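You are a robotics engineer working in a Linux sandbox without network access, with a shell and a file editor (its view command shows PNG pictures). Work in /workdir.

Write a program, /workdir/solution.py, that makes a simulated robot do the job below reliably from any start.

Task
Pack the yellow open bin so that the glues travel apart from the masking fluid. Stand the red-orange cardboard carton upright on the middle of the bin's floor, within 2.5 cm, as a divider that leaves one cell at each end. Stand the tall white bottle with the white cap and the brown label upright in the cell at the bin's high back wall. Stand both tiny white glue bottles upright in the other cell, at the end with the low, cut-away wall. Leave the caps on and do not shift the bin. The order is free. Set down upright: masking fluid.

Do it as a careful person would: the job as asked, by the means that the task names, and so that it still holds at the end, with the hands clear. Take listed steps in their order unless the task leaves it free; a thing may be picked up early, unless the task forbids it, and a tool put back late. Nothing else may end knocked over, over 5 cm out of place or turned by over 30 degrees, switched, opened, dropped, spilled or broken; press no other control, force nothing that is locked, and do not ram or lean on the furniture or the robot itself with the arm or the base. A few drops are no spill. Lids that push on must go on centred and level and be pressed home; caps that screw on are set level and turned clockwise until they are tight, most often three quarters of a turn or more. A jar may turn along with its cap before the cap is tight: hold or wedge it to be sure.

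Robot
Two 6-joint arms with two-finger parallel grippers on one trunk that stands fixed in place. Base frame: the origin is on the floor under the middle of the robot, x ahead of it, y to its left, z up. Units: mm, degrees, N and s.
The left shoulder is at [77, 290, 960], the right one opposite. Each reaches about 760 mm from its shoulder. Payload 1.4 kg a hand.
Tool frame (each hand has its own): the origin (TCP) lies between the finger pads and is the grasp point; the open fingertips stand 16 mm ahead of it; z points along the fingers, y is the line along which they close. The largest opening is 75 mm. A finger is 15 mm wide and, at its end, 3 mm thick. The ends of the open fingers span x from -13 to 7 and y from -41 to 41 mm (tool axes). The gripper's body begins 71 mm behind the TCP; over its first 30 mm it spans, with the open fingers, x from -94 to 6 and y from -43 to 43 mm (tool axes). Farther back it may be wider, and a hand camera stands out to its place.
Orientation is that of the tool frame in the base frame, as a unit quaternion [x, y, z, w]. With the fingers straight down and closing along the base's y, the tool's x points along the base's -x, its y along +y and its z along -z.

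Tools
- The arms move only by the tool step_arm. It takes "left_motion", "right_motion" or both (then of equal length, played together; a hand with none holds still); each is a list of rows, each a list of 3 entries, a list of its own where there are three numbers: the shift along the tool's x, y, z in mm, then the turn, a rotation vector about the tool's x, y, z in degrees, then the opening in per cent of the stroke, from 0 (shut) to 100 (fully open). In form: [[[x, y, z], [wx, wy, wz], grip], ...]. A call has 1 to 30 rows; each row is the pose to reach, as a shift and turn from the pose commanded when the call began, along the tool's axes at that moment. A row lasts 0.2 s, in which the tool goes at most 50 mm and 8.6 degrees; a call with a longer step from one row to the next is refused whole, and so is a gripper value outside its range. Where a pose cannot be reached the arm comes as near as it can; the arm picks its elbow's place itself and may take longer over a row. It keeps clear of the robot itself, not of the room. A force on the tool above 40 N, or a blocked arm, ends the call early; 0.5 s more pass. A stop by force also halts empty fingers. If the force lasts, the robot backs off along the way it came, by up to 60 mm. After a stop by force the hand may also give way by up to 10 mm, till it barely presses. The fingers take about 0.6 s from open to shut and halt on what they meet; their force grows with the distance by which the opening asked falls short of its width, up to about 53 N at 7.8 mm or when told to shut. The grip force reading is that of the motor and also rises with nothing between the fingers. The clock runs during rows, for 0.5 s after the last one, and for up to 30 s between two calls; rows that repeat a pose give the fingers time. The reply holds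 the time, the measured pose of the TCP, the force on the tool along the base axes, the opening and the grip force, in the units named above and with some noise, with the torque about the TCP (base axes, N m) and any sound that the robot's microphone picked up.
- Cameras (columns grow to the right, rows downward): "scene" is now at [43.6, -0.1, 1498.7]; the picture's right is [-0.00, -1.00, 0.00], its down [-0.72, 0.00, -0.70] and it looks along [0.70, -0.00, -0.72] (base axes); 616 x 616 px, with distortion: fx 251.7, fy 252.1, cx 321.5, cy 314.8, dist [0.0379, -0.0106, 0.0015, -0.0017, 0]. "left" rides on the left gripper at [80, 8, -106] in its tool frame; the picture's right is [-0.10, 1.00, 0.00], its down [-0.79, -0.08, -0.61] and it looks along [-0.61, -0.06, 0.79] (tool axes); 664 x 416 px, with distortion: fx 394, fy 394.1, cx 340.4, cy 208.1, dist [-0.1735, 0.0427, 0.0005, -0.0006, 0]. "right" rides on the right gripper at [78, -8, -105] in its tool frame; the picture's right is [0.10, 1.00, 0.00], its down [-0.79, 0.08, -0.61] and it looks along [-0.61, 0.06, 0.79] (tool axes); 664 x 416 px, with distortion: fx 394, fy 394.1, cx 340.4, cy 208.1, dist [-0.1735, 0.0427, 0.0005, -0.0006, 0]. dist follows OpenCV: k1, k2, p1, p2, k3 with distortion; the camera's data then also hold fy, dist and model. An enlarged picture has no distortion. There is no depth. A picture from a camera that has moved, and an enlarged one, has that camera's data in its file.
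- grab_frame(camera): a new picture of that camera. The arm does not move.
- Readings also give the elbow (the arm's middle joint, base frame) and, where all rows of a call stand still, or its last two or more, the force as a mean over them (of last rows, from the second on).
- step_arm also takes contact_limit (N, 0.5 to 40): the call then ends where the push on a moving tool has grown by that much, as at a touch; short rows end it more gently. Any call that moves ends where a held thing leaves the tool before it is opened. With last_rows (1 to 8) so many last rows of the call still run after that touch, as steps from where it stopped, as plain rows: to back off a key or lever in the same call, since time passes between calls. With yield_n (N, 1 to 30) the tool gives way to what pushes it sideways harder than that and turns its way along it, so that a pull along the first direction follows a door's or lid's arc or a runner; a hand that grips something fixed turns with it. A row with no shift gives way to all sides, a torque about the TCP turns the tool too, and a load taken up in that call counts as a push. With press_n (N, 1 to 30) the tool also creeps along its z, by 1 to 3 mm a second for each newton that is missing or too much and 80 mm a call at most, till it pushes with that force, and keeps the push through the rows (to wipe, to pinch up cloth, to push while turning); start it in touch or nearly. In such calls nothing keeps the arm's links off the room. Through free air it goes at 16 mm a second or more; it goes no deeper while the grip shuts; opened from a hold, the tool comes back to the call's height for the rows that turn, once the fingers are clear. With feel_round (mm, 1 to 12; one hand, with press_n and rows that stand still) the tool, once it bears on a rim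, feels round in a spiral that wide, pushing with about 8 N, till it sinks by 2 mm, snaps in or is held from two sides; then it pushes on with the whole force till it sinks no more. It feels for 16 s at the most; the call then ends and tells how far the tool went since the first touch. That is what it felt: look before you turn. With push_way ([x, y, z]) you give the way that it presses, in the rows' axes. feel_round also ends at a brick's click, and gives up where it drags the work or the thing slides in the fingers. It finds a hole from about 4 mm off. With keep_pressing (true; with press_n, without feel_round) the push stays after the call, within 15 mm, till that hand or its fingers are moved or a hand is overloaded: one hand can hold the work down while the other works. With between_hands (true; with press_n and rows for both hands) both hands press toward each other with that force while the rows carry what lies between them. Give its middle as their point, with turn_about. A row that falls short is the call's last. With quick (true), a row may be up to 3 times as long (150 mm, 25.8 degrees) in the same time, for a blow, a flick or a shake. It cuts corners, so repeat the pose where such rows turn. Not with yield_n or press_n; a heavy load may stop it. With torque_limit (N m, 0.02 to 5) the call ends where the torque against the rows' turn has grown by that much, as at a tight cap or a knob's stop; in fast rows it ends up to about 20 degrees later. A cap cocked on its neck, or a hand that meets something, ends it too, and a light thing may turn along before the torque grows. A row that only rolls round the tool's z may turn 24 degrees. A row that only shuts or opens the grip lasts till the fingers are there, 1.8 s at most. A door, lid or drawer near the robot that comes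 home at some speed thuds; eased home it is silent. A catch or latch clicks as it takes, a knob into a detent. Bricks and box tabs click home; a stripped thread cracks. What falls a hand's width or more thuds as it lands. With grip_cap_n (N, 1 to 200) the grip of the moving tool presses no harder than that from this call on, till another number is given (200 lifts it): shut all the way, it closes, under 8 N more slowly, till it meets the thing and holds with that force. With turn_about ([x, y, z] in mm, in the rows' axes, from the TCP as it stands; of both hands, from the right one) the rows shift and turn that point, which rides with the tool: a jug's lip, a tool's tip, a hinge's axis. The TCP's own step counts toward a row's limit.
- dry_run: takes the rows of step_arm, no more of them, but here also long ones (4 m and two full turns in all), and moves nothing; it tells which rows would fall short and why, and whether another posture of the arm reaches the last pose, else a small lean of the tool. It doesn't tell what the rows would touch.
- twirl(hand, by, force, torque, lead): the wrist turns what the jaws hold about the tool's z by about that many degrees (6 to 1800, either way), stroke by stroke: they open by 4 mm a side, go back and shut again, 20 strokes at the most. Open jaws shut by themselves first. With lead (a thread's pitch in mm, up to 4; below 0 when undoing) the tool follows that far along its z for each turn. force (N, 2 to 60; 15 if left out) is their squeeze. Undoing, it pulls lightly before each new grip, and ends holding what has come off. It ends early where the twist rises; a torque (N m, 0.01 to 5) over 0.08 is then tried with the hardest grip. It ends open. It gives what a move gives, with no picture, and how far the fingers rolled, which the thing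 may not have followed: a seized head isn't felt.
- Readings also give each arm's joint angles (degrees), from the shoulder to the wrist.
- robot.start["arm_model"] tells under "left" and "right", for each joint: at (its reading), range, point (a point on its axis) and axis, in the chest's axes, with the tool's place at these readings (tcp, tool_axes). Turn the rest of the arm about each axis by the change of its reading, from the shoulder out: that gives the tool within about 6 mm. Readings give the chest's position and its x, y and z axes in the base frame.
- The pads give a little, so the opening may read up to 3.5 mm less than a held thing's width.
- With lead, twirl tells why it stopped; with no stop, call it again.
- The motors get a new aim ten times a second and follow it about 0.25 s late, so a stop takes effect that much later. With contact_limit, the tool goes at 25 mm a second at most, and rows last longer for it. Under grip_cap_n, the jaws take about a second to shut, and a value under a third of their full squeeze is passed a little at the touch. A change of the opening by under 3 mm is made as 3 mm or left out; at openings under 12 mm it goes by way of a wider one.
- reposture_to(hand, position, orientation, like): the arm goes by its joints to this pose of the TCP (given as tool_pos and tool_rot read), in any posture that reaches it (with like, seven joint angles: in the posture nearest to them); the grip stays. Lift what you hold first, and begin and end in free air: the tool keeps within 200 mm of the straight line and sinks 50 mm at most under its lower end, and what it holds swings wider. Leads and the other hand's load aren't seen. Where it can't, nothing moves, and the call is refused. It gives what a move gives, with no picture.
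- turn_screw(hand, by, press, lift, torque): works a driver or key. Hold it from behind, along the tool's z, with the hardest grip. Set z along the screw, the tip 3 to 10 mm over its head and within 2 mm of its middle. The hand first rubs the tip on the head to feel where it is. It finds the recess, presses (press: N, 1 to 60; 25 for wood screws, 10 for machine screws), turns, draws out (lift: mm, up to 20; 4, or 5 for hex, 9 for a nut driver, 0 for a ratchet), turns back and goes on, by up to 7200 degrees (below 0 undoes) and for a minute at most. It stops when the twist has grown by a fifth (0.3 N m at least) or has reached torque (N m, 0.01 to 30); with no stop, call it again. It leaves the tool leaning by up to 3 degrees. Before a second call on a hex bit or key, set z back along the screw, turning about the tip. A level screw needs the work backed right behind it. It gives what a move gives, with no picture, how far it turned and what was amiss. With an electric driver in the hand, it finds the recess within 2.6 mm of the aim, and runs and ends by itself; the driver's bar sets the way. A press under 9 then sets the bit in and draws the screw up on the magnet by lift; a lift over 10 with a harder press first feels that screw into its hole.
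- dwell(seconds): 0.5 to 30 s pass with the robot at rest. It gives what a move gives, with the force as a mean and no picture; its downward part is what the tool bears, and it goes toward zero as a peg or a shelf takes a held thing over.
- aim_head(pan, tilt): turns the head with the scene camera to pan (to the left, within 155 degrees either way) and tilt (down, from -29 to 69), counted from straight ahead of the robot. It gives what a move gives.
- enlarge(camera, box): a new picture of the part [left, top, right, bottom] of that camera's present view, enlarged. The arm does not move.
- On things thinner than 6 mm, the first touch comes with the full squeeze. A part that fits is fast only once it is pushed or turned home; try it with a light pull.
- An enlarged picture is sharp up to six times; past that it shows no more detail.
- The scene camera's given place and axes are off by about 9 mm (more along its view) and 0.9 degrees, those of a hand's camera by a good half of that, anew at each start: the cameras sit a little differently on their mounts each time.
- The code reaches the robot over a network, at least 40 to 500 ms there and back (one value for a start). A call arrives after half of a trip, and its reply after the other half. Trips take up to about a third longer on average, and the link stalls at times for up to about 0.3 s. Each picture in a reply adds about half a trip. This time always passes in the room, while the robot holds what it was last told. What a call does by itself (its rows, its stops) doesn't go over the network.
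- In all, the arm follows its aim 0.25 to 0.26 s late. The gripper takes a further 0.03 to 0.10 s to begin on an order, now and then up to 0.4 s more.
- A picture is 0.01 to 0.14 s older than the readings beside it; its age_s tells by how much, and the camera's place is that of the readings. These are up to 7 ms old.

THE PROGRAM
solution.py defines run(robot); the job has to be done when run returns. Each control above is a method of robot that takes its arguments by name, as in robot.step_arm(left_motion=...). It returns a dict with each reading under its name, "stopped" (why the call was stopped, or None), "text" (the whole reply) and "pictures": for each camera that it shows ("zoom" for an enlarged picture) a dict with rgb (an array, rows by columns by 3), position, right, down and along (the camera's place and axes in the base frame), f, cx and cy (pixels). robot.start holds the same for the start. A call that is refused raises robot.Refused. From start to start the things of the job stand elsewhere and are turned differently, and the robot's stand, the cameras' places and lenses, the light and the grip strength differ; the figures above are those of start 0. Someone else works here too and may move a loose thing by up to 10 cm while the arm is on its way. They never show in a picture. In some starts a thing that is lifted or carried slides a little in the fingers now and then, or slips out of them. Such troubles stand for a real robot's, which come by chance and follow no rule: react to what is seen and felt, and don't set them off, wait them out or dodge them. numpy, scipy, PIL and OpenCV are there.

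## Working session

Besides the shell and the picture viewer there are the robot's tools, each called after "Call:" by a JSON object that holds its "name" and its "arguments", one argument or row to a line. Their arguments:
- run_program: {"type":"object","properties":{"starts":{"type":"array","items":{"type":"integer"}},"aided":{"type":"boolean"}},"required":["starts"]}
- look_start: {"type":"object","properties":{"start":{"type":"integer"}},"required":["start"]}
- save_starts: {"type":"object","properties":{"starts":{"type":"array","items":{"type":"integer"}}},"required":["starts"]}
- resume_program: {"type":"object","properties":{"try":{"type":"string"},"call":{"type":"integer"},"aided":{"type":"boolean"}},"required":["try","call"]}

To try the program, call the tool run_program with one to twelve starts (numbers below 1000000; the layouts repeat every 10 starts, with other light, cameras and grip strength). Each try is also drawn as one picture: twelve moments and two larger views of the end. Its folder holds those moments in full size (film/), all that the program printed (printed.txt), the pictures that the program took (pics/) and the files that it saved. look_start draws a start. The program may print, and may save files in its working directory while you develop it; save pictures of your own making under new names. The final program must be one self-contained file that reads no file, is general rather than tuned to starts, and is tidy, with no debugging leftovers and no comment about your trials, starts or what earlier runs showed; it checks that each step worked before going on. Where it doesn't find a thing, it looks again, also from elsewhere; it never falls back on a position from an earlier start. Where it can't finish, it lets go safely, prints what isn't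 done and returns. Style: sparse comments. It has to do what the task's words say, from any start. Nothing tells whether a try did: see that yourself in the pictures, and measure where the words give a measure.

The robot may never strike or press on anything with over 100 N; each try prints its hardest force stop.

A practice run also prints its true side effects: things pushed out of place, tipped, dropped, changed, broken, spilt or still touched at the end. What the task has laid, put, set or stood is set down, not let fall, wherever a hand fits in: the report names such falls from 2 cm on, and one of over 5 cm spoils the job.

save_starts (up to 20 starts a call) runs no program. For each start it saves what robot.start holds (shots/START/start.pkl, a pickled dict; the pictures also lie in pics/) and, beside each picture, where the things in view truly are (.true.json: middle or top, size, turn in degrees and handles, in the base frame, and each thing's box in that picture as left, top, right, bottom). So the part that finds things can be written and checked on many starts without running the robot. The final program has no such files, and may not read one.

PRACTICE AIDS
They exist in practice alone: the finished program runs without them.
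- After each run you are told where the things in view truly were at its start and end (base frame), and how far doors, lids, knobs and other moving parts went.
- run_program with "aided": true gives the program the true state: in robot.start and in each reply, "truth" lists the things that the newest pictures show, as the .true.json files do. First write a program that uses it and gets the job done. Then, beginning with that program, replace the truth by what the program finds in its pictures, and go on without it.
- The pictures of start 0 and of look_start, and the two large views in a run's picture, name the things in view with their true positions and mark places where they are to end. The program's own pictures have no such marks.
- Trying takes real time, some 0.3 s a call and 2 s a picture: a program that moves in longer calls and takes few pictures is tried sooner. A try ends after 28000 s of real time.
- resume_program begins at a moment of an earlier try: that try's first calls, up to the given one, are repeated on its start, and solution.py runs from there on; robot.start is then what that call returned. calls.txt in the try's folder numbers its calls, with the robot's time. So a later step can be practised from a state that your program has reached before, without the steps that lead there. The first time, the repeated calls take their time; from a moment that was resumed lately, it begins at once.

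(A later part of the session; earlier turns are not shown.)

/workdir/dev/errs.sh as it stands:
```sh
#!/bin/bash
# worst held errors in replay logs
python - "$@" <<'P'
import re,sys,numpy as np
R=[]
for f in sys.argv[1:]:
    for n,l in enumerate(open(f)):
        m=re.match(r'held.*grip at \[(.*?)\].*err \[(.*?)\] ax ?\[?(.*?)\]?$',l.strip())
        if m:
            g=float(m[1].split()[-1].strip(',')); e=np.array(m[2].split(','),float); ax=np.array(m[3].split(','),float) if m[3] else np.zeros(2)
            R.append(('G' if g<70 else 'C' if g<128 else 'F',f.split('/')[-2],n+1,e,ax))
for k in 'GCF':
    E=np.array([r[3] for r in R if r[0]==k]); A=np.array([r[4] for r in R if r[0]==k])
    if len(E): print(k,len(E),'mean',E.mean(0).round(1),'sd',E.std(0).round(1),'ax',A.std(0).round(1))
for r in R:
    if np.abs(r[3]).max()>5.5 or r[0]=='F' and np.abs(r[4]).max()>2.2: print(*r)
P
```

Call:
{"name": "run_program", "arguments": {
  "starts": [3,4,16,12],
  "aided": true
}}

```text
start 3: the program ran to its end; ended at 543 s after 343 calls; force stops 0; side effects: none; picture: runs/018_start3/film.png
truly, at the start (base frame, mm): putty carton middle [496.0, -180.0, 802.0], turned 17.0 degrees; parts bin top [432.0, 76.0, 744.0], turned -180.0 degrees; masking fluid bottle middle [566.0, -55.0, 842.0], turned -90.0 degrees; glue bottle middle [408.0, 224.0, 762.0], turned -90.0 degrees; glue bottle middle [434.0, 284.0, 762.0], turned -90.0 degrees; lid middle [408.0, 224.0, 784.0], turned -90.0 degrees; parts bin middle [432.0, 76.0, 802.0], turned -180.0 degrees; lid middle [434.0, 284.0, 784.0], turned -90.0 degrees; cool button middle [523.0, 194.0, 770.0], slid to -0.0 (shut 0.0, open 3.0); preheat button middle [526.0, 218.0, 770.0], slid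 to -0.0 (shut 0.0, open 3.0); print button middle [528.0, 242.0, 770.0], slid to -0.0 (shut 0.0, open 3.0); hex driver middle [485.0, 364.0, 750.0], turned 54.0 degrees; lid middle [566.0, -55.0, 930.0], turned -90.0 degrees; print head middle [647.0, 281.0, 1011.0], slid to -0.0 (shut -90.0, open 30.0); needle file middle [571.0, 58.0, 745.0], turned 96.0 degrees; left rear truck wheel middle [404.0, 519.0, 793.0], turned to 0.0 degrees (shut 0.0, open 360.0)
truly, at the end (base frame, mm): putty carton middle [431.0, 81.0, 806.0], turned 1.0 degrees; masking fluid bottle middle [439.0, 14.0, 846.0], turned -32.0 degrees; glue bottle middle [417.0, 164.0, 766.0], turned 91.0 degrees; glue bottle middle [442.0, 133.0, 766.0], turned -171.0 degrees; left rear truck wheel middle [404.0, 519.0, 793.0], turned to 0.0 degrees (shut 0.0, open 360.0); truck body shell middle [500.0, 667.0, 892.0], turned -90.0 degrees; hex driver middle [485.0, 364.0, 750.0], turned 54.0 degrees; long nose pliers middle [426.0, 583.0, 744.0], turned -90.0 degrees; battery pack middle [478.0, 660.0, 834.0], turned -90.0 degrees; print head middle [647.0, 281.0, 1011.0], slid to -0.0 (shut -90.0, open 30.0); lid middle [417.0, 164.0, 788.0], turned 91.0 degrees; truck power switch middle [557.0, 638.0, 837.0], turned to -12.0 degrees (shut -12.0, open 12.0); light bar switch middle [562.0, 404.0, 765.0], turned to 12.0 degrees (shut -12.0, open 12.0)
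truly, parts that move: cool button slides from 0 (shut) to 3 (open) mm: -0 at the start, -0 to -0 on the way, -0 at the end; preheat button slides from 0 (shut) to 3 (open) mm: -0 at the start, -0 to -0 on the way, -0 at the end; print button slides from 0 (shut) to 3 (open) mm: -0 at the start, -0 to -0 on the way, -0 at the end; print head slides from -90 (shut) to 30 (open) mm: -0 at the start, -0 to -0 on the way, -0 at the end; left rear truck wheel turns from 0 (shut) to 360 (open) degrees: 0 at the start, 0 to 0 on the way, 0 at the end; long nose pliers handle turns from -4 (shut) to 24 (open) degrees: 0 at the start, 0 to 0 on the way, 0 at the end; light bar switch turns from -12 (shut) to 12 (open) degrees: 12 at the start, 12 to 12 on the way, 12 at the end; printer gantry slides from -158 (shut) to 60 (open) mm: -0 at the start, -0 to -0 on the way, -0 at the end
the second glue is not where it was
injected
the carton is not where it was
the masking fluid is not where it was
the masking fluid has slid down to its cap
injected
the bin is packed

start 4: the program ran to its end; ended at 493 s after 359 calls; force stops 0; side effects: none; picture: runs/018_start4/film.png
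truly, at the start (base frame, mm): putty carton middle [517.0, -239.0, 802.0], turned -105.0 degrees; parts bin top [440.0, 0.0, 744.0], turned 180.0 degrees; masking fluid bottle middle [559.0, -123.0, 842.0], turned -2.0 degrees; glue bottle middle [408.0, 174.0, 762.0], turned -90.0 degrees; glue bottle middle [434.0, 234.0, 762.0], turned -90.0 degrees; lid middle [408.0, 174.0, 784.0], turned -90.0 degrees; lid middle [434.0, 234.0, 784.0], turned -90.0 degrees; parts bin middle [440.0, 0.0, 802.0], turned 180.0 degrees; cool button middle [523.0, 144.0, 770.0], slid to -0.0 (shut 0.0, open 3.0); preheat button middle [526.0, 168.0, 770.0], slid to -0.0 (shut 0.0, open 3.0); hex driver middle [485.0, 314.0, 750.0], turned 54.0 degrees; print button middle [528.0, 192.0, 770.0], slid to -0.0 (shut 0.0, open 3.0); printer power switch middle [535.0, 106.0, 765.0], turned to 12.0 degrees (shut -12.0, open 12.0); print head middle [647.0, 231.0, 1011.0], slid to -0.0 (shut -90.0, open 30.0); left rear truck wheel middle [404.0, 469.0, 793.0], turned to 0.0 degrees (shut 0.0, open 360.0); lid middle [559.0, -123.0, 930.0], turned -2.0 degrees
truly, at the end (base frame, mm): putty carton middle [438.0, 4.0, 806.0], turned -90.0 degrees; masking fluid bottle middle [444.0, -62.0, 846.0], turned 43.0 degrees; glue bottle middle [429.0, 88.0, 766.0], turned 172.0 degrees; glue bottle middle [454.0, 54.0, 766.0], turned -167.0 degrees; left rear truck wheel middle [404.0, 469.0, 793.0], turned to 0.0 degrees (shut 0.0, open 360.0); truck body shell middle [500.0, 617.0, 892.0], turned -90.0 degrees; battery pack middle [478.0, 610.0, 834.0], turned -90.0 degrees; long nose pliers middle [426.0, 533.0, 744.0], turned -90.0 degrees; hex driver middle [485.0, 314.0, 750.0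], turned 54.0 degrees; print head middle [647.0, 231.0, 1011.0], slid to -0.0 (shut -90.0, open 30.0); truck power switch middle [557.0, 588.0, 837.0], turned to -12.0 degrees (shut -12.0, open 12.0); lid middle [444.0, -62.0, 934.0], turned 43.0 degrees; light bar switch middle [562.0, 354.0, 765.0], turned to 12.0 degrees (shut -12.0, open 12.0); model truck middle [500.0, 641.0, 834.0], turned -90.0 degrees; right rear truck wheel middle [596.0, 469.0, 793.0], turned to 0.0 degrees (shut 0.0, open 360.0)
truly, parts that move: cool button slides from 0 (shut) to 3 (open) mm: -0 at the start, -0 to -0 on the way, -0 at the end; preheat button slides from 0 (shut) to 3 (open) mm: -0 at the start, -0 to -0 on the way, -0 at the end; print button slides from 0 (shut) to 3 (open) mm: -0 at the start, -0 to -0 on the way, -0 at the end; printer power switch turns from -12 (shut) to 12 (open) degrees: 12 at the start, 12 to 12 on the way, 12 at the end; print head slides from -90 (shut) to 30 (open) mm: -0 at the start, -0 to -0 on the way, -0 at the end; left rear truck wheel turns from 0 (shut) to 360 (open) degrees: 0 at the start, 0 to 0 on the way, 0 at the end; right rear truck wheel turns from 0 (shut) to 360 (open) degrees: 0 at the start, 0 to 0 on the way, 0 at the end; truck power switch turns from -12 (shut) to 12 (open) degrees: -12 at the start, -12 to -12 on the way, -12 at the end
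the second glue is not where it was
injected
the masking fluid is not where it was
the masking fluid has slid down to its cap
injected
the bin is packed

start 16: the program ran to its end; ended at 530 s after 326 calls; force stops 0; side effects: none; picture: runs/018_start16/film.png
truly, at the start (base frame, mm): putty carton middle [459.0, -228.0, 802.0], turned -4.0 degrees; parts bin top [440.0, 50.0, 744.0], turned 180.0 degrees; masking fluid bottle middle [532.0, -123.0, 842.0], turned 176.0 degrees; glue bottle middle [408.0, 224.0, 762.0], turned -90.0 degrees; glue bottle middle [434.0, 284.0, 762.0], turned -90.0 degrees; lid middle [408.0, 224.0, 784.0], turned -90.0 degrees; lid middle [532.0, -123.0, 930.0], turned 176.0 degrees; lid middle [434.0, 284.0, 784.0], turned -90.0 degrees; parts bin middle [440.0, 50.0, 802.0], turned 180.0 degrees; cool button middle [523.0, 194.0, 770.0], slid to -0.0 (shut 0.0, open 3.0); preheat button middle [526.0, 218.0, 770.0], slid to -0.0 (shut 0.0, open 3.0); print button middle [528.0, 242.0, 770.0], slid to -0.0 (shut 0.0, open 3.0); hex driver middle [485.0, 364.0, 750.0], turned 54.0 degrees; print head middle [647.0, 281.0, 1011.0], slid to -0.0 (shut -90.0, open 30.0); left rear truck wheel middle [404.0, 519.0, 793.0], turned to 0.0 degrees (shut 0.0, open 360.0); cordless drill middle [675.0, -101.0, 870.0], turned -123.0 degrees
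truly, at the end (base frame, mm): putty carton middle [434.0, 53.0, 806.0], turned -4.0 degrees; masking fluid bottle middle [545.0, -121.0, 842.0], turned 176.0 degrees; glue bottle middle [428.0, 137.0, 766.0], turned 170.0 degrees; glue bottle middle [445.0, 110.0, 766.0], turned -171.0 degrees; left rear truck wheel middle [404.0, 519.0, 793.0], turned to 0.0 degrees (shut 0.0, open 360.0); print head middle [647.0, 281.0, 1011.0], slid to -0.0 (shut -90.0, open 30.0); truck body shell middle [500.0, 667.0, 892.0], turned -90.0 degrees; hex driver middle [485.0, 364.0, 750.0], turned 54.0 degrees; long nose pliers middle [426.0, 583.0, 744.0], turned -90.0 degrees; battery pack middle [478.0, 660.0, 834.0], turned -90.0 degrees; printer gantry middle [707.0, 342.0, 1022.0], slid to -0.0 (shut -158.0, open 60.0); lid middle [428.0, 137.0, 788.0], turned 170.0 degrees; filament tube middle [706.0, 296.0, 1077.0]; light bar switch middle [562.0, 404.0, 765.0], turned to 12.0 degrees (shut -12.0, open 12.0); head cable middle [708.0, 283.0, 1080.0]; lid middle [545.0, -121.0, 930.0], turned 176.0 degrees
truly, parts that move: cool button slides from 0 (shut) to 3 (open) mm: -0 at the start, -0 to -0 on the way, -0 at the end; preheat button slides from 0 (shut) to 3 (open) mm: -0 at the start, -0 to -0 on the way, -0 at the end; print button slides from 0 (shut) to 3 (open) mm: -0 at the start, -0 to -0 on the way, -0 at the end; print head slides from -90 (shut) to 30 (open) mm: -0 at the start, -0 to -0 on the way, -0 at the end; left rear truck wheel turns from 0 (shut) to 360 (open) degrees: 0 at the start, 0 to 0 on the way, 0 at the end; long nose pliers handle turns from -4 (shut) to 24 (open) degrees: 0 at the start, 0 to 0 on the way, 0 at the end; light bar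 switch turns from -12 (shut) to 12 (open) degrees: 12 at the start, 12 to 12 on the way, 12 at the end; printer gantry slides from -158 (shut) to 60 (open) mm: -0 at the start, -0 to -0 on the way, -0 at the end
the second glue is not where it was
injected
the masking fluid is not where it was
the masking fluid has slid down to its cap
injected
the masking fluid is not in the fingers
not done: masking fluid

start 12: the program ran to its end; ended at 527 s after 329 calls; force stops 0; side effects: none; picture: runs/018_start12/film.png
truly, at the start (base frame, mm): putty carton middle [403.0, -349.0, 802.0], turned -119.0 degrees; parts bin top [390.0, -50.0, 744.0], turned 180.0 degrees; masking fluid bottle middle [516.0, -155.0, 842.0], turned -90.0 degrees; glue bottle middle [358.0, 124.0, 762.0], turned -90.0 degrees; glue bottle middle [384.0, 184.0, 762.0], turned -90.0 degrees; lid middle [358.0, 124.0, 784.0], turned -90.0 degrees; lid middle [384.0, 184.0, 784.0], turned -90.0 degrees; lid middle [516.0, -155.0, 930.0], turned -90.0 degrees; parts bin middle [390.0, -50.0, 802.0], turned 180.0 degrees; cool button middle [473.0, 94.0, 770.0], slid to -0.0 (shut 0.0, open 3.0); preheat button middle [476.0, 118.0, 770.0], slid to -0.0 (shut 0.0, open 3.0); print button middle [478.0, 142.0, 770.0], slid to -0.0 (shut 0.0, open 3.0); printer power switch middle [485.0, 56.0, 765.0], turned to 12.0 degrees (shut -12.0, open 12.0); hex driver middle [435.0, 264.0, 750.0], turned 54.0 degrees; print head middle [597.0, 181.0, 1011.0], slid to -0.0 (shut -90.0, open 30.0); pleated test print middle [638.0, 162.0, 913.0], turned -89.0 degrees
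truly, at the end (base frame, mm): putty carton middle [387.0, -44.0, 806.0], turned -89.0 degrees; parts bin top [390.0, -50.0, 744.0], turned 180.0 degrees; masking fluid bottle middle [525.0, -144.0, 842.0], turned -89.0 degrees; glue bottle middle [401.0, 37.0, 766.0], turned 172.0 degrees; glue bottle middle [377.0, 8.0, 766.0], turned -170.0 degrees; truck body shell middle [450.0, 567.0, 892.0], turned -90.0 degrees; left rear truck wheel middle [354.0, 419.0, 793.0], turned to 0.0 degrees (shut 0.0, open 360.0); battery pack middle [428.0, 560.0, 834.0], turned -90.0 degrees; truck power switch middle [507.0, 538.0, 837.0], turned to -12.0 degrees (shut -12.0, open 12.0); long nose pliers middle [376.0, 483.0, 744.0], turned -90.0 degrees; model truck middle [450.0, 591.0, 834.0], turned -90.0 degrees; lid middle [525.0, -144.0, 930.0], turned -89.0 degrees; right rear truck wheel middle [546.0, 419.0, 793.0], turned to 0.0 degrees (shut 0.0, open 360.0); print head middle [597.0, 181.0, 1011.0], slid to -0.0 (shut -90.0, open 30.0); fine paint brush middle [492.0, 436.0, 743.0], turned -120.0 degrees; hex driver middle [435.0, 264.0, 750.0], turned 54.0 degrees
truly, parts that move: cool button slides from 0 (shut) to 3 (open) mm: -0 at the start, -0 to -0 on the way, -0 at the end; preheat button slides from 0 (shut) to 3 (open) mm: -0 at the start, -0 to -0 on the way, -0 at the end; print button slides from 0 (shut) to 3 (open) mm: -0 at the start, -0 to -0 on the way, -0 at the end; printer power switch turns from -12 (shut) to 12 (open) degrees: 12 at the start, 12 to 12 on the way, 12 at the end; print head slides from -90 (shut) to 30 (open) mm: -0 at the start, -0 to -0 on the way, -0 at the end; left rear truck wheel turns from 0 (shut) to 360 (open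) degrees: 0 at the start, 0 to 0 on the way, 0 at the end; drill trigger slides from 0 (shut) to 8 (open) mm: -0 at the start, -0 to -0 on the way, -0 at the end; long nose pliers handle turns from -4 (shut) to 24 (open) degrees: 0 at the start, 0 to 0 on the way, 0 at the end
the second glue is not where it was
injected
the carton is not where it was
the masking fluid is not where it was
the masking fluid has slid down to its cap
injected
the masking fluid has slid down to its cap
not done: masking fluid
```

```bash
cd /workdir; cat dev/src/e_job.py
```

```text
# ---------------------------------------------------------------- planning

Grip = collections.namedtuple("Grip", "width weight squeeze height pitches opening release near far")
GRIPS = {GLUE: Grip(22, 0.0, 30, 43, (5, 10, 1, 16, 24, 32), 44, 34, 48, 130),
         CARTON: Grip(60, 1.0, 30, 95, (40, 46, 34, 52, 28, 58), STROKE, STROKE, 85, 160),
         FLUID: Grip(56, 4.4, 45, 138, (64, 58, 70, 52), STROKE, STROKE, 75, 150)}
TRAVEL = TABLE + 290


def cheapest(options, costs):
    """Of (bias, option) pairs, the least sum of the bias and what costs yields, and its option."""
    least, chosen = np.inf, None
    for bias, option in sorted(options, key=lambda pair: pair[0]):
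        for total in itertools.accumulate(costs(option), initial=bias):
            if total >= least:
                break
        else:
            least, chosen = total, option
    return least, chosen


def best(scored, least):
    return max([(least, None), *scored], key=lambda pair: pair[0])[1]


def crowding(bodies, others, wanted=14):
    gap = np.inf
    for body, other in itertools.product(bodies, others):
        gap = min(gap, body.gap(other))
        if gap < 2:
            return np.inf
    return max(0, wanted - gap) ** 2 / 10


def strain(hand, poses):
    spare = hand.spare(poses)
    return np.inf if spare < 1 else max(0, 12 - spare) ** 2 / 20


def backed(pose, distance):
    return pose @ Pose((0, 0, -distance))


def raised(pose):
    """A pose at travelling height over this one, drawn a little toward the robot."""
    heading = np.clip(wrap(bearing(pose.rot[:, 1]) - 90), -60, 45)
    pitch = np.degrees(np.arccos(-pose.rot[2, 2]))
    return Pose([pose.pos[0] - 25, pose.pos[1], max(pose.pos[2], TRAVEL)], hand_rot(heading, max(pitch, 30)))


def approach(grasp, grip):
    far = backed(grasp, grip.far)
    return [raised(far), far, backed(grasp, grip.near), grasp]


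def trace(poses):
    return [p for a, b in zip(poses, poses[1:]) for p in between(a, b, 30, 15)]


def turning_ahead(poses):
    """The poses, and one halfway along each wide turn, so that it passes straight ahead as the wrist must."""
    way = poses[:1]
    for a, b in zip(poses, poses[1:]):
        if abs(b.yaw - a.yaw) > 120:
            way.append(a.changed([*(b.pos - a.pos) / 2, 0, 0, (b.yaw - a.yaw) / 2]))
        way.append(b)
    return way


def in_fingers(hand, thing, view, above):
    """A held thing's pose by the hand's picture; then the fit to the head's picture, if any, and its prior."""
    tool, turned = hand.pose.pos, axes6(hand.pose.rot)
    firm = turned @ covariance([2, 1, 2, 1, 2, 1]) @ turned.T
    loose = turned @ covariance([3, 1, 3, 1, 6, 1]) @ turned.T + covariance([0, 0, 6, 0, 0, 0])
    found = []
    for penalty, drop, spread in ((0, 0, firm), (3, 8, loose), (5, 24, loose)):
        slid = thing.at(thing.pose.shifted(0, 0, -drop))
        near = align([(view, slid)], tool, spread)
        merit, pose, fit, prior = near.merit - 0.3 * near.counts[0] - penalty, near.shift @ slid.pose, None, None
        if above:
            prior = hand.spread() + near.cov + covariance([1.5, 1.5, 1.5, 0.7, 0.7, 0.7])
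            fit = align([(above, thing.at(pose))], tool, prior)
            merit += fit.merit
        note("   slide", drop, twist(pose @ thing.pose.inv(), tool), near.support, near.counts, round(near.merit), fit and (twist(fit.shift, tool), round(fit.support, 2), fit.counts, round(fit.merit)))  #dbg
        found.append((merit, pose, fit if fit and fit.support > 0.35 and fit.counts[0] > 40 else None, prior))
    return max(found, key=lambda f: f[0])[1:]


# ---------------------------------------------------------------- the job

class Job:
    def __init__(self, robot):
        self.robot = robot
        self.hands = [Hand(robot, side) for side in SIDES]
        self.head = None
        self.bin = Thing("bin", BIN)
        self.carton, self.fluid = Thing("carton", CARTON), Thing("masking fluid", FLUID)
        self.glues = [Thing("first glue", GLUE), Thing("second glue", GLUE)]
        self.items = [*self.glues, self.carton, self.fluid]
        self.unseen = set()  # What only the hands' cameras could make out.

    def known(self, but=None):
        return [t.at(t.pose) for t in [self.bin, *self.items] if t.pose and t is not but]

    def missing(self):
        return [t for t in (self.carton, self.fluid, *self.glues) if not t.pose]

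    def in_bin(self, points):
        return (np.abs(self.bin.pose.local(points)[..., :2]) < [112, 70]).all(-1)

    def in_place(self, thing):
        if not (self.bin.pose and thing.pose and self.in_bin(thing.pose.pos)):
            return False
        x, y, _ = self.bin.pose.local(thing.pose.pos)
        return {CARTON: np.hypot(x, y) < 18, FLUID: x < -45, GLUE: x > 42}[thing.kind]

    # -- looking with the head

    def zoom(self, point, half=70):
        view = self.head.zoom(point, half)
        view.blockers = [hand.body() for hand in self.hands] + self.known()
        return view

    def find_bin(self):
        self.head = Head(self.robot)
        for guess in scan(self.head.whole, self.bin, range(0, 360, 8), grid((250, 750), (-450, 450), 10), 2):
            view = self.head.zoom(guess.middle, 55)
            poses = [guess.pose.changed([0, 0, 0, 0, 0, yaw]) for yaw in (0, 180)]
            fits = [align([(view, self.bin.at(p))], guess.middle, [12, 12, 6, 0.6, 0.6, 5]) for p in poses]
            fit, pose = max(zip(fits, poses), key=lambda pair: pair[0].merit)
            note("bin", fit.support)  #dbg
            if fit.support > 0.5:
                pose = fit.shift @ pose
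                self.bin.pose = Pose([*pose.pos[:2], TABLE], turn(0, 0, pose.yaw))
                self.head.correction = self.bin.pose @ pose.inv()
                return
        raise Trouble("the bin was not found")

    def settle(self, view, thing, spread=4.0):
        """Fit a resting thing to a picture; returns it and the fit."""
        yaw = 1.5 * spread if thing.kind is CARTON else 0.15 * spread
        reach = 2 * spread * view.scale(thing.middle)
        fit = Fit([(view, thing)], thing.middle, [spread, spread, 0.3, 0.1, 0.1, yaw], reach)
        pose = fit.shift @ thing.pose
        level = Pose([*pose.pos[:2], thing.pose.pos[2]], turn(0, 0, turn_of(fit.shift.rot)[2]) @ thing.pose.rot)
        return thing.at(level), fit

    def inspect(self, thing):
        return self.settle(self.zoom(thing.middle), thing)

    def has_moved(self, thing):
        """Whether the head can tell that the thing is no longer where it was."""
        seen, fit = self.inspect(thing)
        note("still there", thing.name, seen.pose.pos - thing.pose.pos, fit.support, fit.shares)  #dbg
        return fit.shares[0] > 0.3 and (fit.support < 0.42 or np.linalg.norm(seen.middle - thing.middle) > 7)

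    def search(self, views, thing):
        """Where the thing may rest on the table or in the bin, the likeliest first."""
        yaws, step = (range(0, 90, 10), 6) if thing.kind is CARTON else ([0], 3.5)
        spots = grid(self.bin.pose.pos[0] + np.array([-130, 290]), self.bin.pose.pos[1] + np.array([-580, 580]), step)
        spots[self.in_bin(spots), 2] += FLOOR
        found = []
        for view in views:
            view.blockers = [b for b in view.blockers if b.name in SIDES] + self.known(thing)
            for guess in scan(view, thing, yaws, spots, 3):
                guess, fit = self.settle(view, guess)
                if fit.support > thing.kind.enough - 0.1 and all(guess.gap(other) > -5 for other in self.known(thing)):
                    found.append((fit.score, guess))
        note("search", thing.name, [(round(float(s), 2), t.pose.pos.round().tolist()) for s, t in sorted(found, key=lambda f: -f[0])[:4]])  #dbg
        return [guess for _, guess in sorted(found, key=lambda pair: -pair[0])]

    def check_bin(self):
        for _ in range(3):
            if not self.bin.pose:
                self.find_bin()
            seen, fit = self.inspect(self.bin)
            note("bin", seen.pose.pos, seen.pose.yaw, fit.support)  #dbg
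            self.bin.pose = seen.pose if fit.support > 0.45 else None
            if self.bin.pose:
                return
        raise Trouble("the bin was not found")

    def survey(self):
        """Check with the head where everything is."""
        self.check_bin()
        for thing in self.items:
            if thing.pose and thing not in self.unseen:
                seen, fit = self.inspect(thing)
                note("recheck", thing.name, seen.pose.pos, seen.pose.pos - thing.pose.pos, fit.support, fit.shares)  #dbg
                needed = thing.kind.enough - (0.2 if self.in_place(thing) else 0.05)
                thing.pose = seen.pose if fit.support > needed else None
        missing = self.missing()
        views = [self.zoom(self.bin.pose.pos + [50, y, 60]) for y in (0, 310, -310) if missing]
        for thing in missing:
            closer = [self.inspect(guess) for guess in self.search(views, thing)[:3]]
            note("closer", [(round(float(f.score), 2), t.pose.pos.round().tolist()) for t, f in closer])  #dbg
            thing.pose = best([(fit.score, seen.pose) for seen, fit in closer], thing.kind.enough)
        for view in views:  #dbg
            show("survey", view, self.known())  #dbg

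    # -- looking with a hand

    def look(self, hand):
        """A picture from the hand, lined up with the resting things."""
        view = hand.snap()
        hand.aim(view, self.known())
        tries = []
        for more in (0, 0.1, 1):
            cov = hand.cov + more * covariance(hand.DOUBT)
            fit = align([(view, t) for t in self.known(hand.held)], hand.pose.pos, hand.spread(cov))
            note("look", twist(fit.shift.inv(), hand.pose.pos), np.round(100 * fit.supports), fit.counts, np.sqrt(np.diag(fit.cov)), more, round(fit.merit))  #dbg
            tries.append((fit.merit - 6 * len(tries), fit, cov))
            if (fit.supports[fit.counts > 25] > 0.55).all():
                break
        _, fit, cov = max(tries, key=lambda t: t[0])
        if fit.counts[0] > 60 and fit.supports[0] < 0.3 and self.has_moved(self.bin):
            raise Trouble("the bin is not where it was")
        if (fit.supports[fit.counts > 25] > 0.45).any():
            hand.cov = cov
            hand.learn(fit.shift.inv(), hand.spread(), fit.cov)
            hand.aim(view, self.known())
        return view

    def look_from(self, hand, y):
        hand.trail = [Pose([self.bin.pose.pos[0] - 170, y, TRAVEL], hand_rot(0, 8))]
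        hand.move(hand.trail[0], step=36)
        return self.look(hand)

    def hunt(self):
        """Look through the hands' cameras for what the head did not find; several pictures must agree."""
        views = []
        for hand in self.hands:
            hand.opening = STROKE
            with reported():
                for y in (40, 190, 340):
                    views.append(self.look_from(hand, self.bin.pose.pos[1] + SIDES[hand.side] * y))
            self.withdraw(hand)
        for thing in self.missing():
            found = []
            for guess in self.search(views, thing)[:8]:
                looks = [self.inspect(guess)] + [self.settle(view, guess) for view in views]
                agreed = sum(fit.shares[0] * fit.support for seen, fit in looks
                             if np.linalg.norm(seen.middle - guess.middle) < 9)
                found.append((agreed / (0.3 + sum(fit.shares[0] for _, fit in looks)), guess.pose))
            note("hunt", thing.name, [(round(float(s), 2), p.pos.round().tolist()) for s, p in sorted(found, key=lambda f: -f[0])[:8]])  #dbg
            thing.pose = best(found, 0.56)
            if thing.pose:
                self.unseen.add(thing)
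            else:
                print(f"the {thing.name} was not found")

    def sight(self, hand, thing):
        """Check that the thing still rests where it was, and refine its place."""
        view = self.look(hand)
        seen, fit = self.settle(view, thing, 2.5)
        note("sight", seen.pose.pos - thing.pose.pos, fit.support, fit.shares)  #dbg
        show("sight", view, self.known(thing) + [seen, hand.body(parts=jaw_parts)])  #dbg
        if fit.support < 0.38 or fit.support < 0.62 and self.has_moved(thing):
            raise Trouble(f"the {thing.name} is not where it was")
        thing.pose = seen.pose

    def watch(self, hand):
        """Measure how the held thing lies in the fingers, and where that is."""
        thing = hand.held
        self.check_hold(hand)
        view = self.look(hand)
        above = None if thing.kind is GLUE else self.zoom(thing.middle - [0, 0, 40], 60)
        note("  before", err(self, thing))  #dbg
        hook(self, hand, view, above)  #dbg
        pose, fit, prior = in_fingers(hand, thing, view, above)
        if fit:
            pose = fit.shift @ pose
            hand.learn(fit.shift, prior, fit.cov)
        hand.hold_at(pose)
        show("watch", view, self.known() + [hand.body(parts=jaw_parts)])  #dbg
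        above and show("watch", above, self.known() + [hand.body(parts=jaw_parts)])  #dbg
        note("held", thing.pose.pos, thing.pose.tilt, "grip at", thing.pose.local(hand.pose.pos), err(self, thing))  #dbg

    def check_hold(self, hand):
        thing = hand.held
        width = GRIPS[thing.kind].width
        if hand.width < 0.35 * width:
            hand.held, hand.load, thing.pose = None, 0.0, None
            raise Trouble(f"the {thing.name} is not in the fingers")
        if hand.load and hand.width < width - 12:
            hand.load = 0.0
            hand.hold_at(Pose(hand.pose.pos - 2 * thing.kind.solid.middle, turn(0, 0, thing.pose.yaw)))
            raise Trouble(f"the {thing.name} has slid down to its cap")

    # -- choosing

    def goals(self, thing):
        """(bias, spot in the bin, heading from the bin's axis) for setting a thing down."""
        ahead = -self.bin.pose.yaw
        if thing.kind is GLUE:
            spots = [(0, 85, 12), (0.5, 85, -12), (4, 80, 12), (10, 70, 12)]
            placed = [self.bin.pose.local(other.pose.pos)[1] for other in self.glues if self.in_place(other)]
            spots += [(y * first / 200, x, y) for x in (57, 54) for y in (-9, 9, -14, 14) for first in placed]
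            return [(bias + (a / 8) ** 2, (x, y), 180 + a) for bias, x, y in spots for a in (0, 8, -8, 16, -16)]
        if thing.kind is CARTON:
            return [((wrap(side - ahead) / 45) ** 2 + (a / 7) ** 2, (4, 0), side + a)
                    for side in range(0, 360, 90) for a in (0, 10, -10, 20, -20)]
        face = -30
        if self.in_place(self.carton):
            face = self.bin.pose.local(self.carton.pose(CARTON.solid.corners))[:, 0].min()
        spot = ((face - 105) / 2, 0)
        return [((wrap(a - ahead) / 90) ** 2 + (wrap(a) / 50) ** 2, spot, a) for a in range(0, 360, 15)]

    def goal_costs(self, hand, thing, hold, goal):
        grip, others = GRIPS[thing.kind], self.known(thing)
        tool = goal @ hold.inv()
        lifts = [tool.shifted(0, 0, z) for z in ((0, 45, 90) if thing.kind is GLUE else (0, 50, 100, 145))]
        leaving = [tool, backed(tool, grip.near / 2), backed(tool, grip.near)]
        bodies = [hand.body(p, grip.release) for p in leaving] + [hand.body(p, grip.width) for p in lifts[1:]]
        yield crowding([thing.at(goal)], others)
        yield strain(hand, lifts + leaving)
        yield crowding(bodies, others)

    def has_room(self, hand, goal):
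        return sum(self.goal_costs(hand, hand.held, hand.hold, goal)) < np.inf

    def choose_goal(self, hand, thing, hold):
        """The cost and pose for the thing in the bin; its x axis shows the hand's heading."""
        options = [(bias, self.bin.pose @ Pose([*spot, FLOOR], turn(0, 0, heading)))
                   for bias, spot, heading in self.goals(thing)]
        return cheapest(options, functools.partial(self.goal_costs, hand, thing, hold))

    def choose_heading(self, hand, thing, hold):
        grip, others = GRIPS[thing.kind], self.known(thing)
        first, step = (thing.pose.yaw, 90) if thing.kind is CARTON else (self.bin.pose.yaw, 7.5)
        headings = first + np.arange(0, 360, step)
        inward = -10 * SIDES[hand.side]

        def costs(heading):
            grasp = Pose(thing.pose.pos, turn(0, 0, heading)) @ hold.inv()
            way = approach(grasp, grip)
            lift = grasp.shifted(0, 0, 95 if thing.kind is GLUE else 150)
            yield strain(hand, way + [lift])
            yield crowding([hand.body(grasp, grip.opening)], [thing], 7.5)
            yield crowding([hand.body(p, grip.opening) for p in trace(way + [lift])], others, 20)

        return cheapest([((wrap(h - inward) / 30) ** 2, wrap(h)) for h in headings if abs(wrap(h)) < 125], costs)

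    def choose_grasp(self, thing):
        """The thing, a hand, the thing's pose in it and the heading to take it from; None where no hand can."""
        grip, headings = GRIPS[thing.kind], {}
        beside = "left" if thing.pose.pos[1] > self.bin.pose.pos[1] else "right"
        if self.in_bin(thing.pose.pos):
            beside = "left" if (thing.kind is GLUE) == (self.bin.pose.rot[1, 0] > 0) else "right"

        def costs(option):
            hand, hold = option
            yield self.choose_goal(hand, thing, hold)[0]
            cost, headings[option] = self.choose_heading(hand, thing, hold)
            note("option", hand.side, hold.inv().tilt, cost, headings.get(option))  #dbg
            yield cost

        holds = [Pose((0, 0, grip.height), hand_rot(0, pitch)).inv() for pitch in grip.pitches]
        options = [(1.5 * rank + 25 * (hand.side != beside), (hand, hold))
                   for hand in self.hands for rank, hold in enumerate(holds)]
        _, option = cheapest(options, costs)
        if not option:
            print(f"no hand can take the {thing.name} to its place")
        return option and (thing, *option, headings[option])

    def choose_route(self, hand, goal):
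        """Poses of the held thing that bring it over the goal."""
        thing = hand.held
        start, others = thing.pose, self.known(thing)
        options = []
        for bias, height in ((0, 95), (3, 175), (7, 150), (14, 235)):
            lift, above = (Pose([*p.pos[:2], TABLE + height], p.rot) for p in (start, goal))
            near = Pose([min(lift.pos[0], above.pos[0]), *lift.pos[1:]], lift.rot)
            options += [(bias + 1, [lift, above]), (bias + 4, [lift, near, above])]
            if thing.kind is GLUE and height < RIM and self.in_bin(goal.pos):
                gate = above.shifted(self.bin.pose.rot[:, 0] * (150 - self.bin.pose.local(above.pos)[0]))
                options.append((bias, [lift, gate, above]))

        def costs(route):
            poses = trace(route)
            tools = [p @ hand.hold.inv() for p in poses]
            yield crowding([thing.at(p) for p in poses] + [hand.body(p) for p in tools], others, 18)
            yield strain(hand, tools)

        _, route = cheapest([(bias, turning_ahead(route)) for bias, route in options], costs)
        if not route:
            raise Trouble(f"there is no clear way for the {thing.name}")
        note("route", _, [p.pos.round().tolist() for p in route])  #dbg
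        return route

    def choose_exit(self, hand, back):
        """Poses that take the open hand off a thing and up to travelling height."""
        clear, others = backed(hand.pose, back), self.known()
        inward = unit((hand.chain.points[0] - clear.pos) * [1, 1, 0])
        options = []
        for rise, swing, shift in itertools.product((70, 45), (0, 10, 20, 30), (0, 25, 50)):
            above = clear.shifted(rise * UP + shift * inward) @ Pose(rot=turn(0, -swing, 0))
            options.append((swing / 10 + shift / 20 + (70 - rise) / 25, [clear, above, raised(above)]))

        def costs(way):
            yield strain(hand, trace(way))
            yield crowding([hand.body(p) for p in trace(way)], others)

        _, way = cheapest(options, costs)
        note("exit", _, way and clear.delta(way[1]))  #dbg
        return way or options[0][1]

    # -- handling

    def pick(self, hand, thing, hold, heading):
        grip = GRIPS[thing.kind]

        def way():
            yaw = heading + (wrap(thing.pose.yaw - heading, 90) if thing.kind is CARTON else 0)
            thing.pose = Pose(thing.pose.pos, turn(0, 0, yaw))
            return approach(thing.pose @ hold.inv(), grip)

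        hand.opening = grip.opening
        if not hand.tips:
            self.look_from(hand, (self.bin.pose.pos[1] + thing.pose.pos[1]) / 2)
        hand.trail = way()[:1]
        hand.move(way()[0], step=36)
        for stage in (1, 2):
            hand.trail = way()[:stage]
            hand.move(way()[stage], within=4)
            self.sight(hand, thing)
        if np.linalg.norm(hand.pose.delta(way()[2])) > 3:
            hand.move(way()[2], within=2.5)
        hand.trail = way()[:3]
        hand.move(way()[3], step=15, within=2.5)
        self.sight(hand, thing)
        if np.linalg.norm(hand.pose.delta(way()[3])) > 3:
            hand.move(way()[3], step=15, within=2.5)
        hand.close(grip.squeeze)
        hand.held, hand.hold = thing, hand.pose.inv() @ thing.pose
        hand.hold.pos[1] = hold.pos[1]
        hand.cov += 2 * covariance(hand.DRIFT)
        self.check_hold(hand)

    def carry(self, hand, *poses, **options):
        """Move the held thing through the poses."""
        try:
            hand.move(*(p @ hand.hold.inv() for p in poses), **options)
        finally:
            self.check_hold(hand)

    def hover(self, hand, aim, low=False):
        """Bring the held thing to the aim by what the cameras show; it rises before it moves sideways."""
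        thing = hand.held
        for _ in range(4):
            rise = aim.pos[2] - thing.pose.pos[2]
            if rise > 7:
                self.carry(hand, thing.pose.shifted(0, 0, rise), step=20, within=6)
            self.carry(hand, aim, step=18, within=None if low else 3)
            self.watch(hand)
            miss = thing.pose.delta(aim) * [1, 1, 0.4, 1, 1, 0.5]
            miss[2] *= not low or miss[2] < 0
            if np.linalg.norm(miss) < 4:
                return

    def convey(self, hand, goal):
        """Take the held thing over the goal."""
        thing = hand.held
        for _ in range(3):
            lift, *rest = self.choose_route(hand, goal)
            self.carry(hand, lift, step=22, within=8)
            self.watch(hand)
            if np.linalg.norm(thing.pose.delta(lift)) < 12:
                break
        self.carry(hand, *rest, step=25)
        self.watch(hand)

    def touch_down(self, hand, goal):
        """Lower the held thing until it bears; returns how far over the goal that seems to be."""
        thing = hand.held
        for _ in range(8):
            before = thing.pose.pos[2]
            hand.press_toward(goal.shifted(0, 0, -3) @ hand.hold.inv())
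            self.check_hold(hand)
            note("touch", thing.pose.pos - goal.pos, thing.pose.tilt, err(self, thing))  #dbg
            if thing.pose.pos[2] - goal.pos[2] < 2.5 or before - thing.pose.pos[2] < 1.5:
                break
        return thing.pose.pos[2] - goal.pos[2]

    def set_down(self, hand, goal):
        thing = hand.held
        top = thing.pose.pos[2] - goal.pos[2]
        for height in [top] + [h for h in (70, 14) if h < top - 25]:
            if height < top and not self.has_room(hand, goal):
                raise Trouble(f"the {thing.name} has slid too far in the fingers")
            aim = goal.shifted(0, 0, height)
            if np.linalg.norm(thing.pose.delta(aim)) > 3:
                self.hover(hand, aim, height < 30)
        if self.touch_down(hand, goal) > 7:
            self.watch(hand)
            if self.touch_down(hand, goal) > 9:
                raise Trouble(f"something is in the way of the {thing.name}")
        self.let_go(hand, goal.pos[2])

    def let_go(self, hand, level):
        thing = hand.held
        grip = GRIPS[thing.kind]
        hand.bear(0)
        note("down", thing.pose.pos, thing.pose.tilt, err(self, thing))  #dbg
        thing.pose = Pose([*thing.pose.pos[:2], level], turn(0, 0, thing.pose.yaw))
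        hand.held = None
        hand.set_opening(grip.release)
        hand.trail = self.choose_exit(hand, grip.near)[::-1]

    def put_back(self, hand, origin):
        """Stand the held thing where it came from, by touch."""
        thing = hand.held
        with reported():
            if np.linalg.norm((thing.pose.pos - origin.pos)[:2]) > 25:
                lift, *rest = self.choose_route(hand, origin)
                self.carry(hand, lift, step=20, within=8)
                self.carry(hand, *rest, step=20)
            if thing.pose.pos[2] > origin.pos[2] + 50:
                self.carry(hand, origin.shifted(0, 0, 40), step=18, within=4)
        if hand.held:
            level = TABLE + FLOOR * self.in_bin(thing.pose.pos)
            with reported():
                self.touch_down(hand, Pose([*thing.pose.pos[:2], level], thing.pose.rot))
            if hand.held:
                self.let_go(hand, level)

    def withdraw(self, hand):
        parked = Pose([280, 420 * SIDES[hand.side], TABLE + 360], hand_rot(0, 30))
        hand.trail.insert(0, parked)
        while hand.trail:
            with reported():
                hand.move(hand.trail.pop(), step=20 if len(hand.trail) > 2 else 36)

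    def deliver(self, hand):
        thing, goal = hand.held, None
        if GRIPS[thing.kind].weight:
            hand.bear(GRIPS[thing.kind].weight)
        self.carry(hand, thing.pose.shifted(0, 0, 35), step=15)
        self.watch(hand)
        for _ in range(2):
            if goal and self.has_room(hand, goal):
                break
            goal = self.choose_goal(hand, thing, hand.hold)[1]
            if not goal:
                raise Trouble(f"there is no room for the {thing.name}")
            note("goal", self.bin.pose.local(goal.pos), goal.yaw)  #dbg
            self.convey(hand, goal)
        self.set_down(hand, goal)

    def transfer(self, thing, hand, hold, heading):
        level = thing.pose.pos[2]
        self.unseen.discard(thing)
        with reported():
            self.pick(hand, thing, hold, heading)
            origin = Pose([*thing.pose.pos[:2], level], turn(0, 0, thing.pose.yaw))
            self.deliver(hand)
        if hand.held:
            self.put_back(hand, origin)
        if hand.opening < GRIPS[thing.kind].release:
            hand.set_opening(GRIPS[thing.kind].opening)
            hand.trail = self.choose_exit(hand, GRIPS[thing.kind].near)[::-1]
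        self.withdraw(hand)

    def pack(self):
        for hand in self.hands:
            hand.trail = [Pose([hand.pose.pos[0] - 20, hand.pose.pos[1], TRAVEL + 10], hand_rot(0, 20))]
            self.withdraw(hand)
        attempts, hunts = collections.Counter(), 3
        while True:
            self.survey()
            if self.missing() and hunts:
                hunts -= 1
                self.hunt()
            glues = sorted((t for t in self.glues if t.pose), key=lambda t: np.linalg.norm(t.middle - self.bin.middle))
            left = [t for t in (*glues, self.carton, self.fluid) if t.pose and not self.in_place(t) and attempts[t] < 4]
            plan = next(filter(None, map(self.choose_grasp, left)), None)
            if not plan:
                return
            attempts[plan[0]] += 1
            with reported():
                self.transfer(*plan)


def run(robot):
    job = Job(robot)
    with reported():
        job.pack()
    left = [t.name for t in job.items if not job.in_place(t)]
    print("not done: " + ", ".join(left) if left else "the bin is packed")
```

```bash
cd /workdir; ls runs/018_start16 runs/018_start12; cat dev/devtail.py; cat dev/stat.sh
```

```text
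runs/018_start12:
calls.txt
dbg_001.jpg
dbg_002.jpg
dbg_003.jpg
dbg_004.jpg
dbg_005.jpg
dbg_006.jpg
dbg_007.jpg
dbg_008.jpg
dbg_009.jpg
dbg_010.jpg
dbg_011.jpg
dbg_012.jpg
dbg_013.jpg
dbg_014.jpg
dbg_015.jpg
dbg_016.jpg
dbg_017.jpg
dbg_018.jpg
dbg_019.jpg
dbg_020.jpg
dbg_021.jpg
dbg_022.jpg
dbg_023.jpg
dbg_024.jpg
dbg_025.jpg
dbg_026.jpg
dbg_027.jpg
dbg_028.jpg
dbg_029.jpg
dbg_030.jpg
dbg_031.jpg
dbg_032.jpg
dbg_033.jpg
dbg_034.jpg
dbg_035.jpg
dbg_036.jpg
dbg_037.jpg
dbg_038.jpg
dbg_039.jpg
dbg_040.jpg
dbg_041.jpg
dbg_042.jpg
dbg_043.jpg
dbg_044.jpg
dbg_045.jpg
dbg_046.jpg
dbg_047.jpg
dbg_048.jpg
dbg_049.jpg
dbg_050.jpg
dbg_051.jpg
dbg_052.jpg
dbg_053.jpg
dbg_054.jpg
dbg_055.jpg
dbg_056.jpg
dbg_057.jpg
dbg_058.jpg
dbg_059.jpg
dbg_060.jpg
dbg_061.jpg
dbg_062.jpg
dbg_063.jpg
dbg_064.jpg
dbg_065.jpg
dbg_066.jpg
dbg_067.jpg
dbg_068.jpg
dbg_069.jpg
dbg_070.jpg
dbg_071.jpg
dbg_072.jpg
dbg_073.jpg
dbg_074.jpg
film
film.png
log.txt
pics
printed.txt
rec.pkl
solution.py

runs/018_start16:
calls.txt
dbg_001.jpg
dbg_002.jpg
dbg_003.jpg
dbg_004.jpg
dbg_005.jpg
dbg_006.jpg
dbg_007.jpg
dbg_008.jpg
dbg_009.jpg
dbg_010.jpg
dbg_011.jpg
dbg_012.jpg
dbg_013.jpg
dbg_014.jpg
dbg_015.jpg
dbg_016.jpg
dbg_017.jpg
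dbg_018.jpg
dbg_019.jpg
dbg_020.jpg
dbg_021.jpg
dbg_022.jpg
dbg_023.jpg
dbg_024.jpg
dbg_025.jpg
dbg_026.jpg
dbg_027.jpg
dbg_028.jpg
dbg_029.jpg
dbg_030.jpg
dbg_031.jpg
dbg_032.jpg
dbg_033.jpg
dbg_034.jpg
dbg_035.jpg
dbg_036.jpg
dbg_037.jpg
dbg_038.jpg
dbg_039.jpg
dbg_040.jpg
dbg_041.jpg
dbg_042.jpg
dbg_043.jpg
dbg_044.jpg
dbg_045.jpg
dbg_046.jpg
dbg_047.jpg
dbg_048.jpg
dbg_049.jpg
dbg_050.jpg
dbg_051.jpg
dbg_052.jpg
dbg_053.jpg
dbg_054.jpg
dbg_055.jpg
dbg_056.jpg
dbg_057.jpg
dbg_058.jpg
dbg_059.jpg
dbg_060.jpg
dbg_061.jpg
dbg_062.jpg
dbg_063.jpg
dbg_064.jpg
dbg_065.jpg
dbg_066.jpg
dbg_067.jpg
dbg_068.jpg
dbg_069.jpg
dbg_070.jpg
dbg_071.jpg
dbg_072.jpg
dbg_073.jpg
dbg_074.jpg
film
film.png
log.txt
pics
printed.txt
rec.pkl
solution.py


import pickle as _pk, time as _tm, traceback as _tb
np.set_printoptions(precision=1, suppress=True, linewidth=250)
_LOG = None
def note(*a):
    print(*[round(float(x), 2) if isinstance(x, (float, np.floating)) else (x.round(2).tolist() if isinstance(x, np.ndarray) and x.size and np.abs(x).max() <= 1 else x) for x in a], file=_LOG, flush=True)
def show(tag, view, things):
    im = np.ascontiguousarray(np.clip(view.rgb[:, :, ::-1], 0, 255).astype(np.uint8))
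    for t in things:
        p, _ = view.outline(t)
        if len(p):
            for u, s in zip(view.project(p), view.shows(p, t.name)):
                if s: cv2.circle(im, (int(round(u[0])), int(round(u[1]))), 1, (255, 100, 0) if t.name in ('left', 'right') else (0, 220, 0), -1)
    show.n += 1
    cv2.putText(im, f'{show.n} {tag}', (5, 25), 0, 0.9, (255, 0, 255), 2)
    cv2.imwrite(f'dbg_{show.n:03d}.jpg', im)
    note('PIC', show.n)
show.n = 0
_TRUTH = {}
def _see(out):
    t = out.get('truth') or []
    t = t.get('things', []) if isinstance(t, dict) else t
    _TRUTH['now'] = [x for x in t if 'centre' in x]
    for x in _TRUTH['now']:
        if x['name'] == 'parts bin' and 'yaw' in x: _TRUTH['bin'] = Pose(x['centre'][:2] + [740], turn(0, 0, x['yaw'] - 90))
def err(job, thing):
    """true foot minus believed, in the bin's axes; true axis minus believed"""
    if 'bin' not in _TRUTH or not thing.pose: return ''
    name, mid, top = {CARTON: ('putty carton', 62, 0), FLUID: ('masking fluid bottle', 102, 190), GLUE: ('glue bottle', 22, 44)}[thing.kind]
    B, b = _TRUTH['bin'], job.bin.pose
    c = [x for x in _TRUTH['now'] if x['name'] == name]
    if not c: return 'no truth'
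    me = b.local(thing.pose([0, 0, mid]))
    x = min(c, key=lambda x: np.linalg.norm(B.local(x['centre']) - me)); p = B.local(x['centre'])
    lids = [B.local(l['centre']) - p for l in _TRUTH['now'] if l['name'] == 'lid' and np.linalg.norm(B.local(l['centre']) - p) < top - mid + 5]
    ax = np.degrees(unit(lids[0]) - b.rot.T @ thing.pose.rot[:, 2])[:2].round(1).tolist() if lids else ''
    return f"TRUE mid {p.round().tolist()} tilt {x.get('tilt')} err {(p - me).round(1).tolist()} ax {ax}"
class _Rec:
    def __init__(self, robot):
        self.r = robot; self.start = robot.start; self.Refused = robot.Refused; self.f = open('rec.pkl', 'wb'); _pk.dump(robot.start, self.f); _see(robot.start)
    def __getattr__(self, name):
        def call(**kw):
            out = getattr(self.r, name)(**kw); _pk.dump((name, kw, out), self.f); self.f.flush(); _see(out); return out
        return call
_run = run
def run(robot):
    global _LOG
    _LOG = open('log.txt', 'w'); t = _tm.process_time()
    try: _run(_Rec(robot))
    except Exception: _tb.print_exc(); _tb.print_exc(file=_LOG)
    note('cpu', _tm.process_time() - t)
def hook(*a): pass
#!/bin/bash
# stat.sh 014 : digest of a batch
cd /workdir/dev; R=$(ls ../runs | grep "^$1_")
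python slides.py $R | grep -v -E 'rows (1[0-9]|2[0-9]) shift\(world\) \[ ?-? ?[0-9]+\. +-?[0-9]+\. +-?[0-8]\.\]' | cut -c1-170
python moves.py $R | grep -v brush
./errs.sh ../runs/$1_start*/log.txt
grep -H -e TROUBLE -e 'still there' -e '^hunt' -e Traceback ../runs/$1_start*/log.txt | cut -c9-200
```

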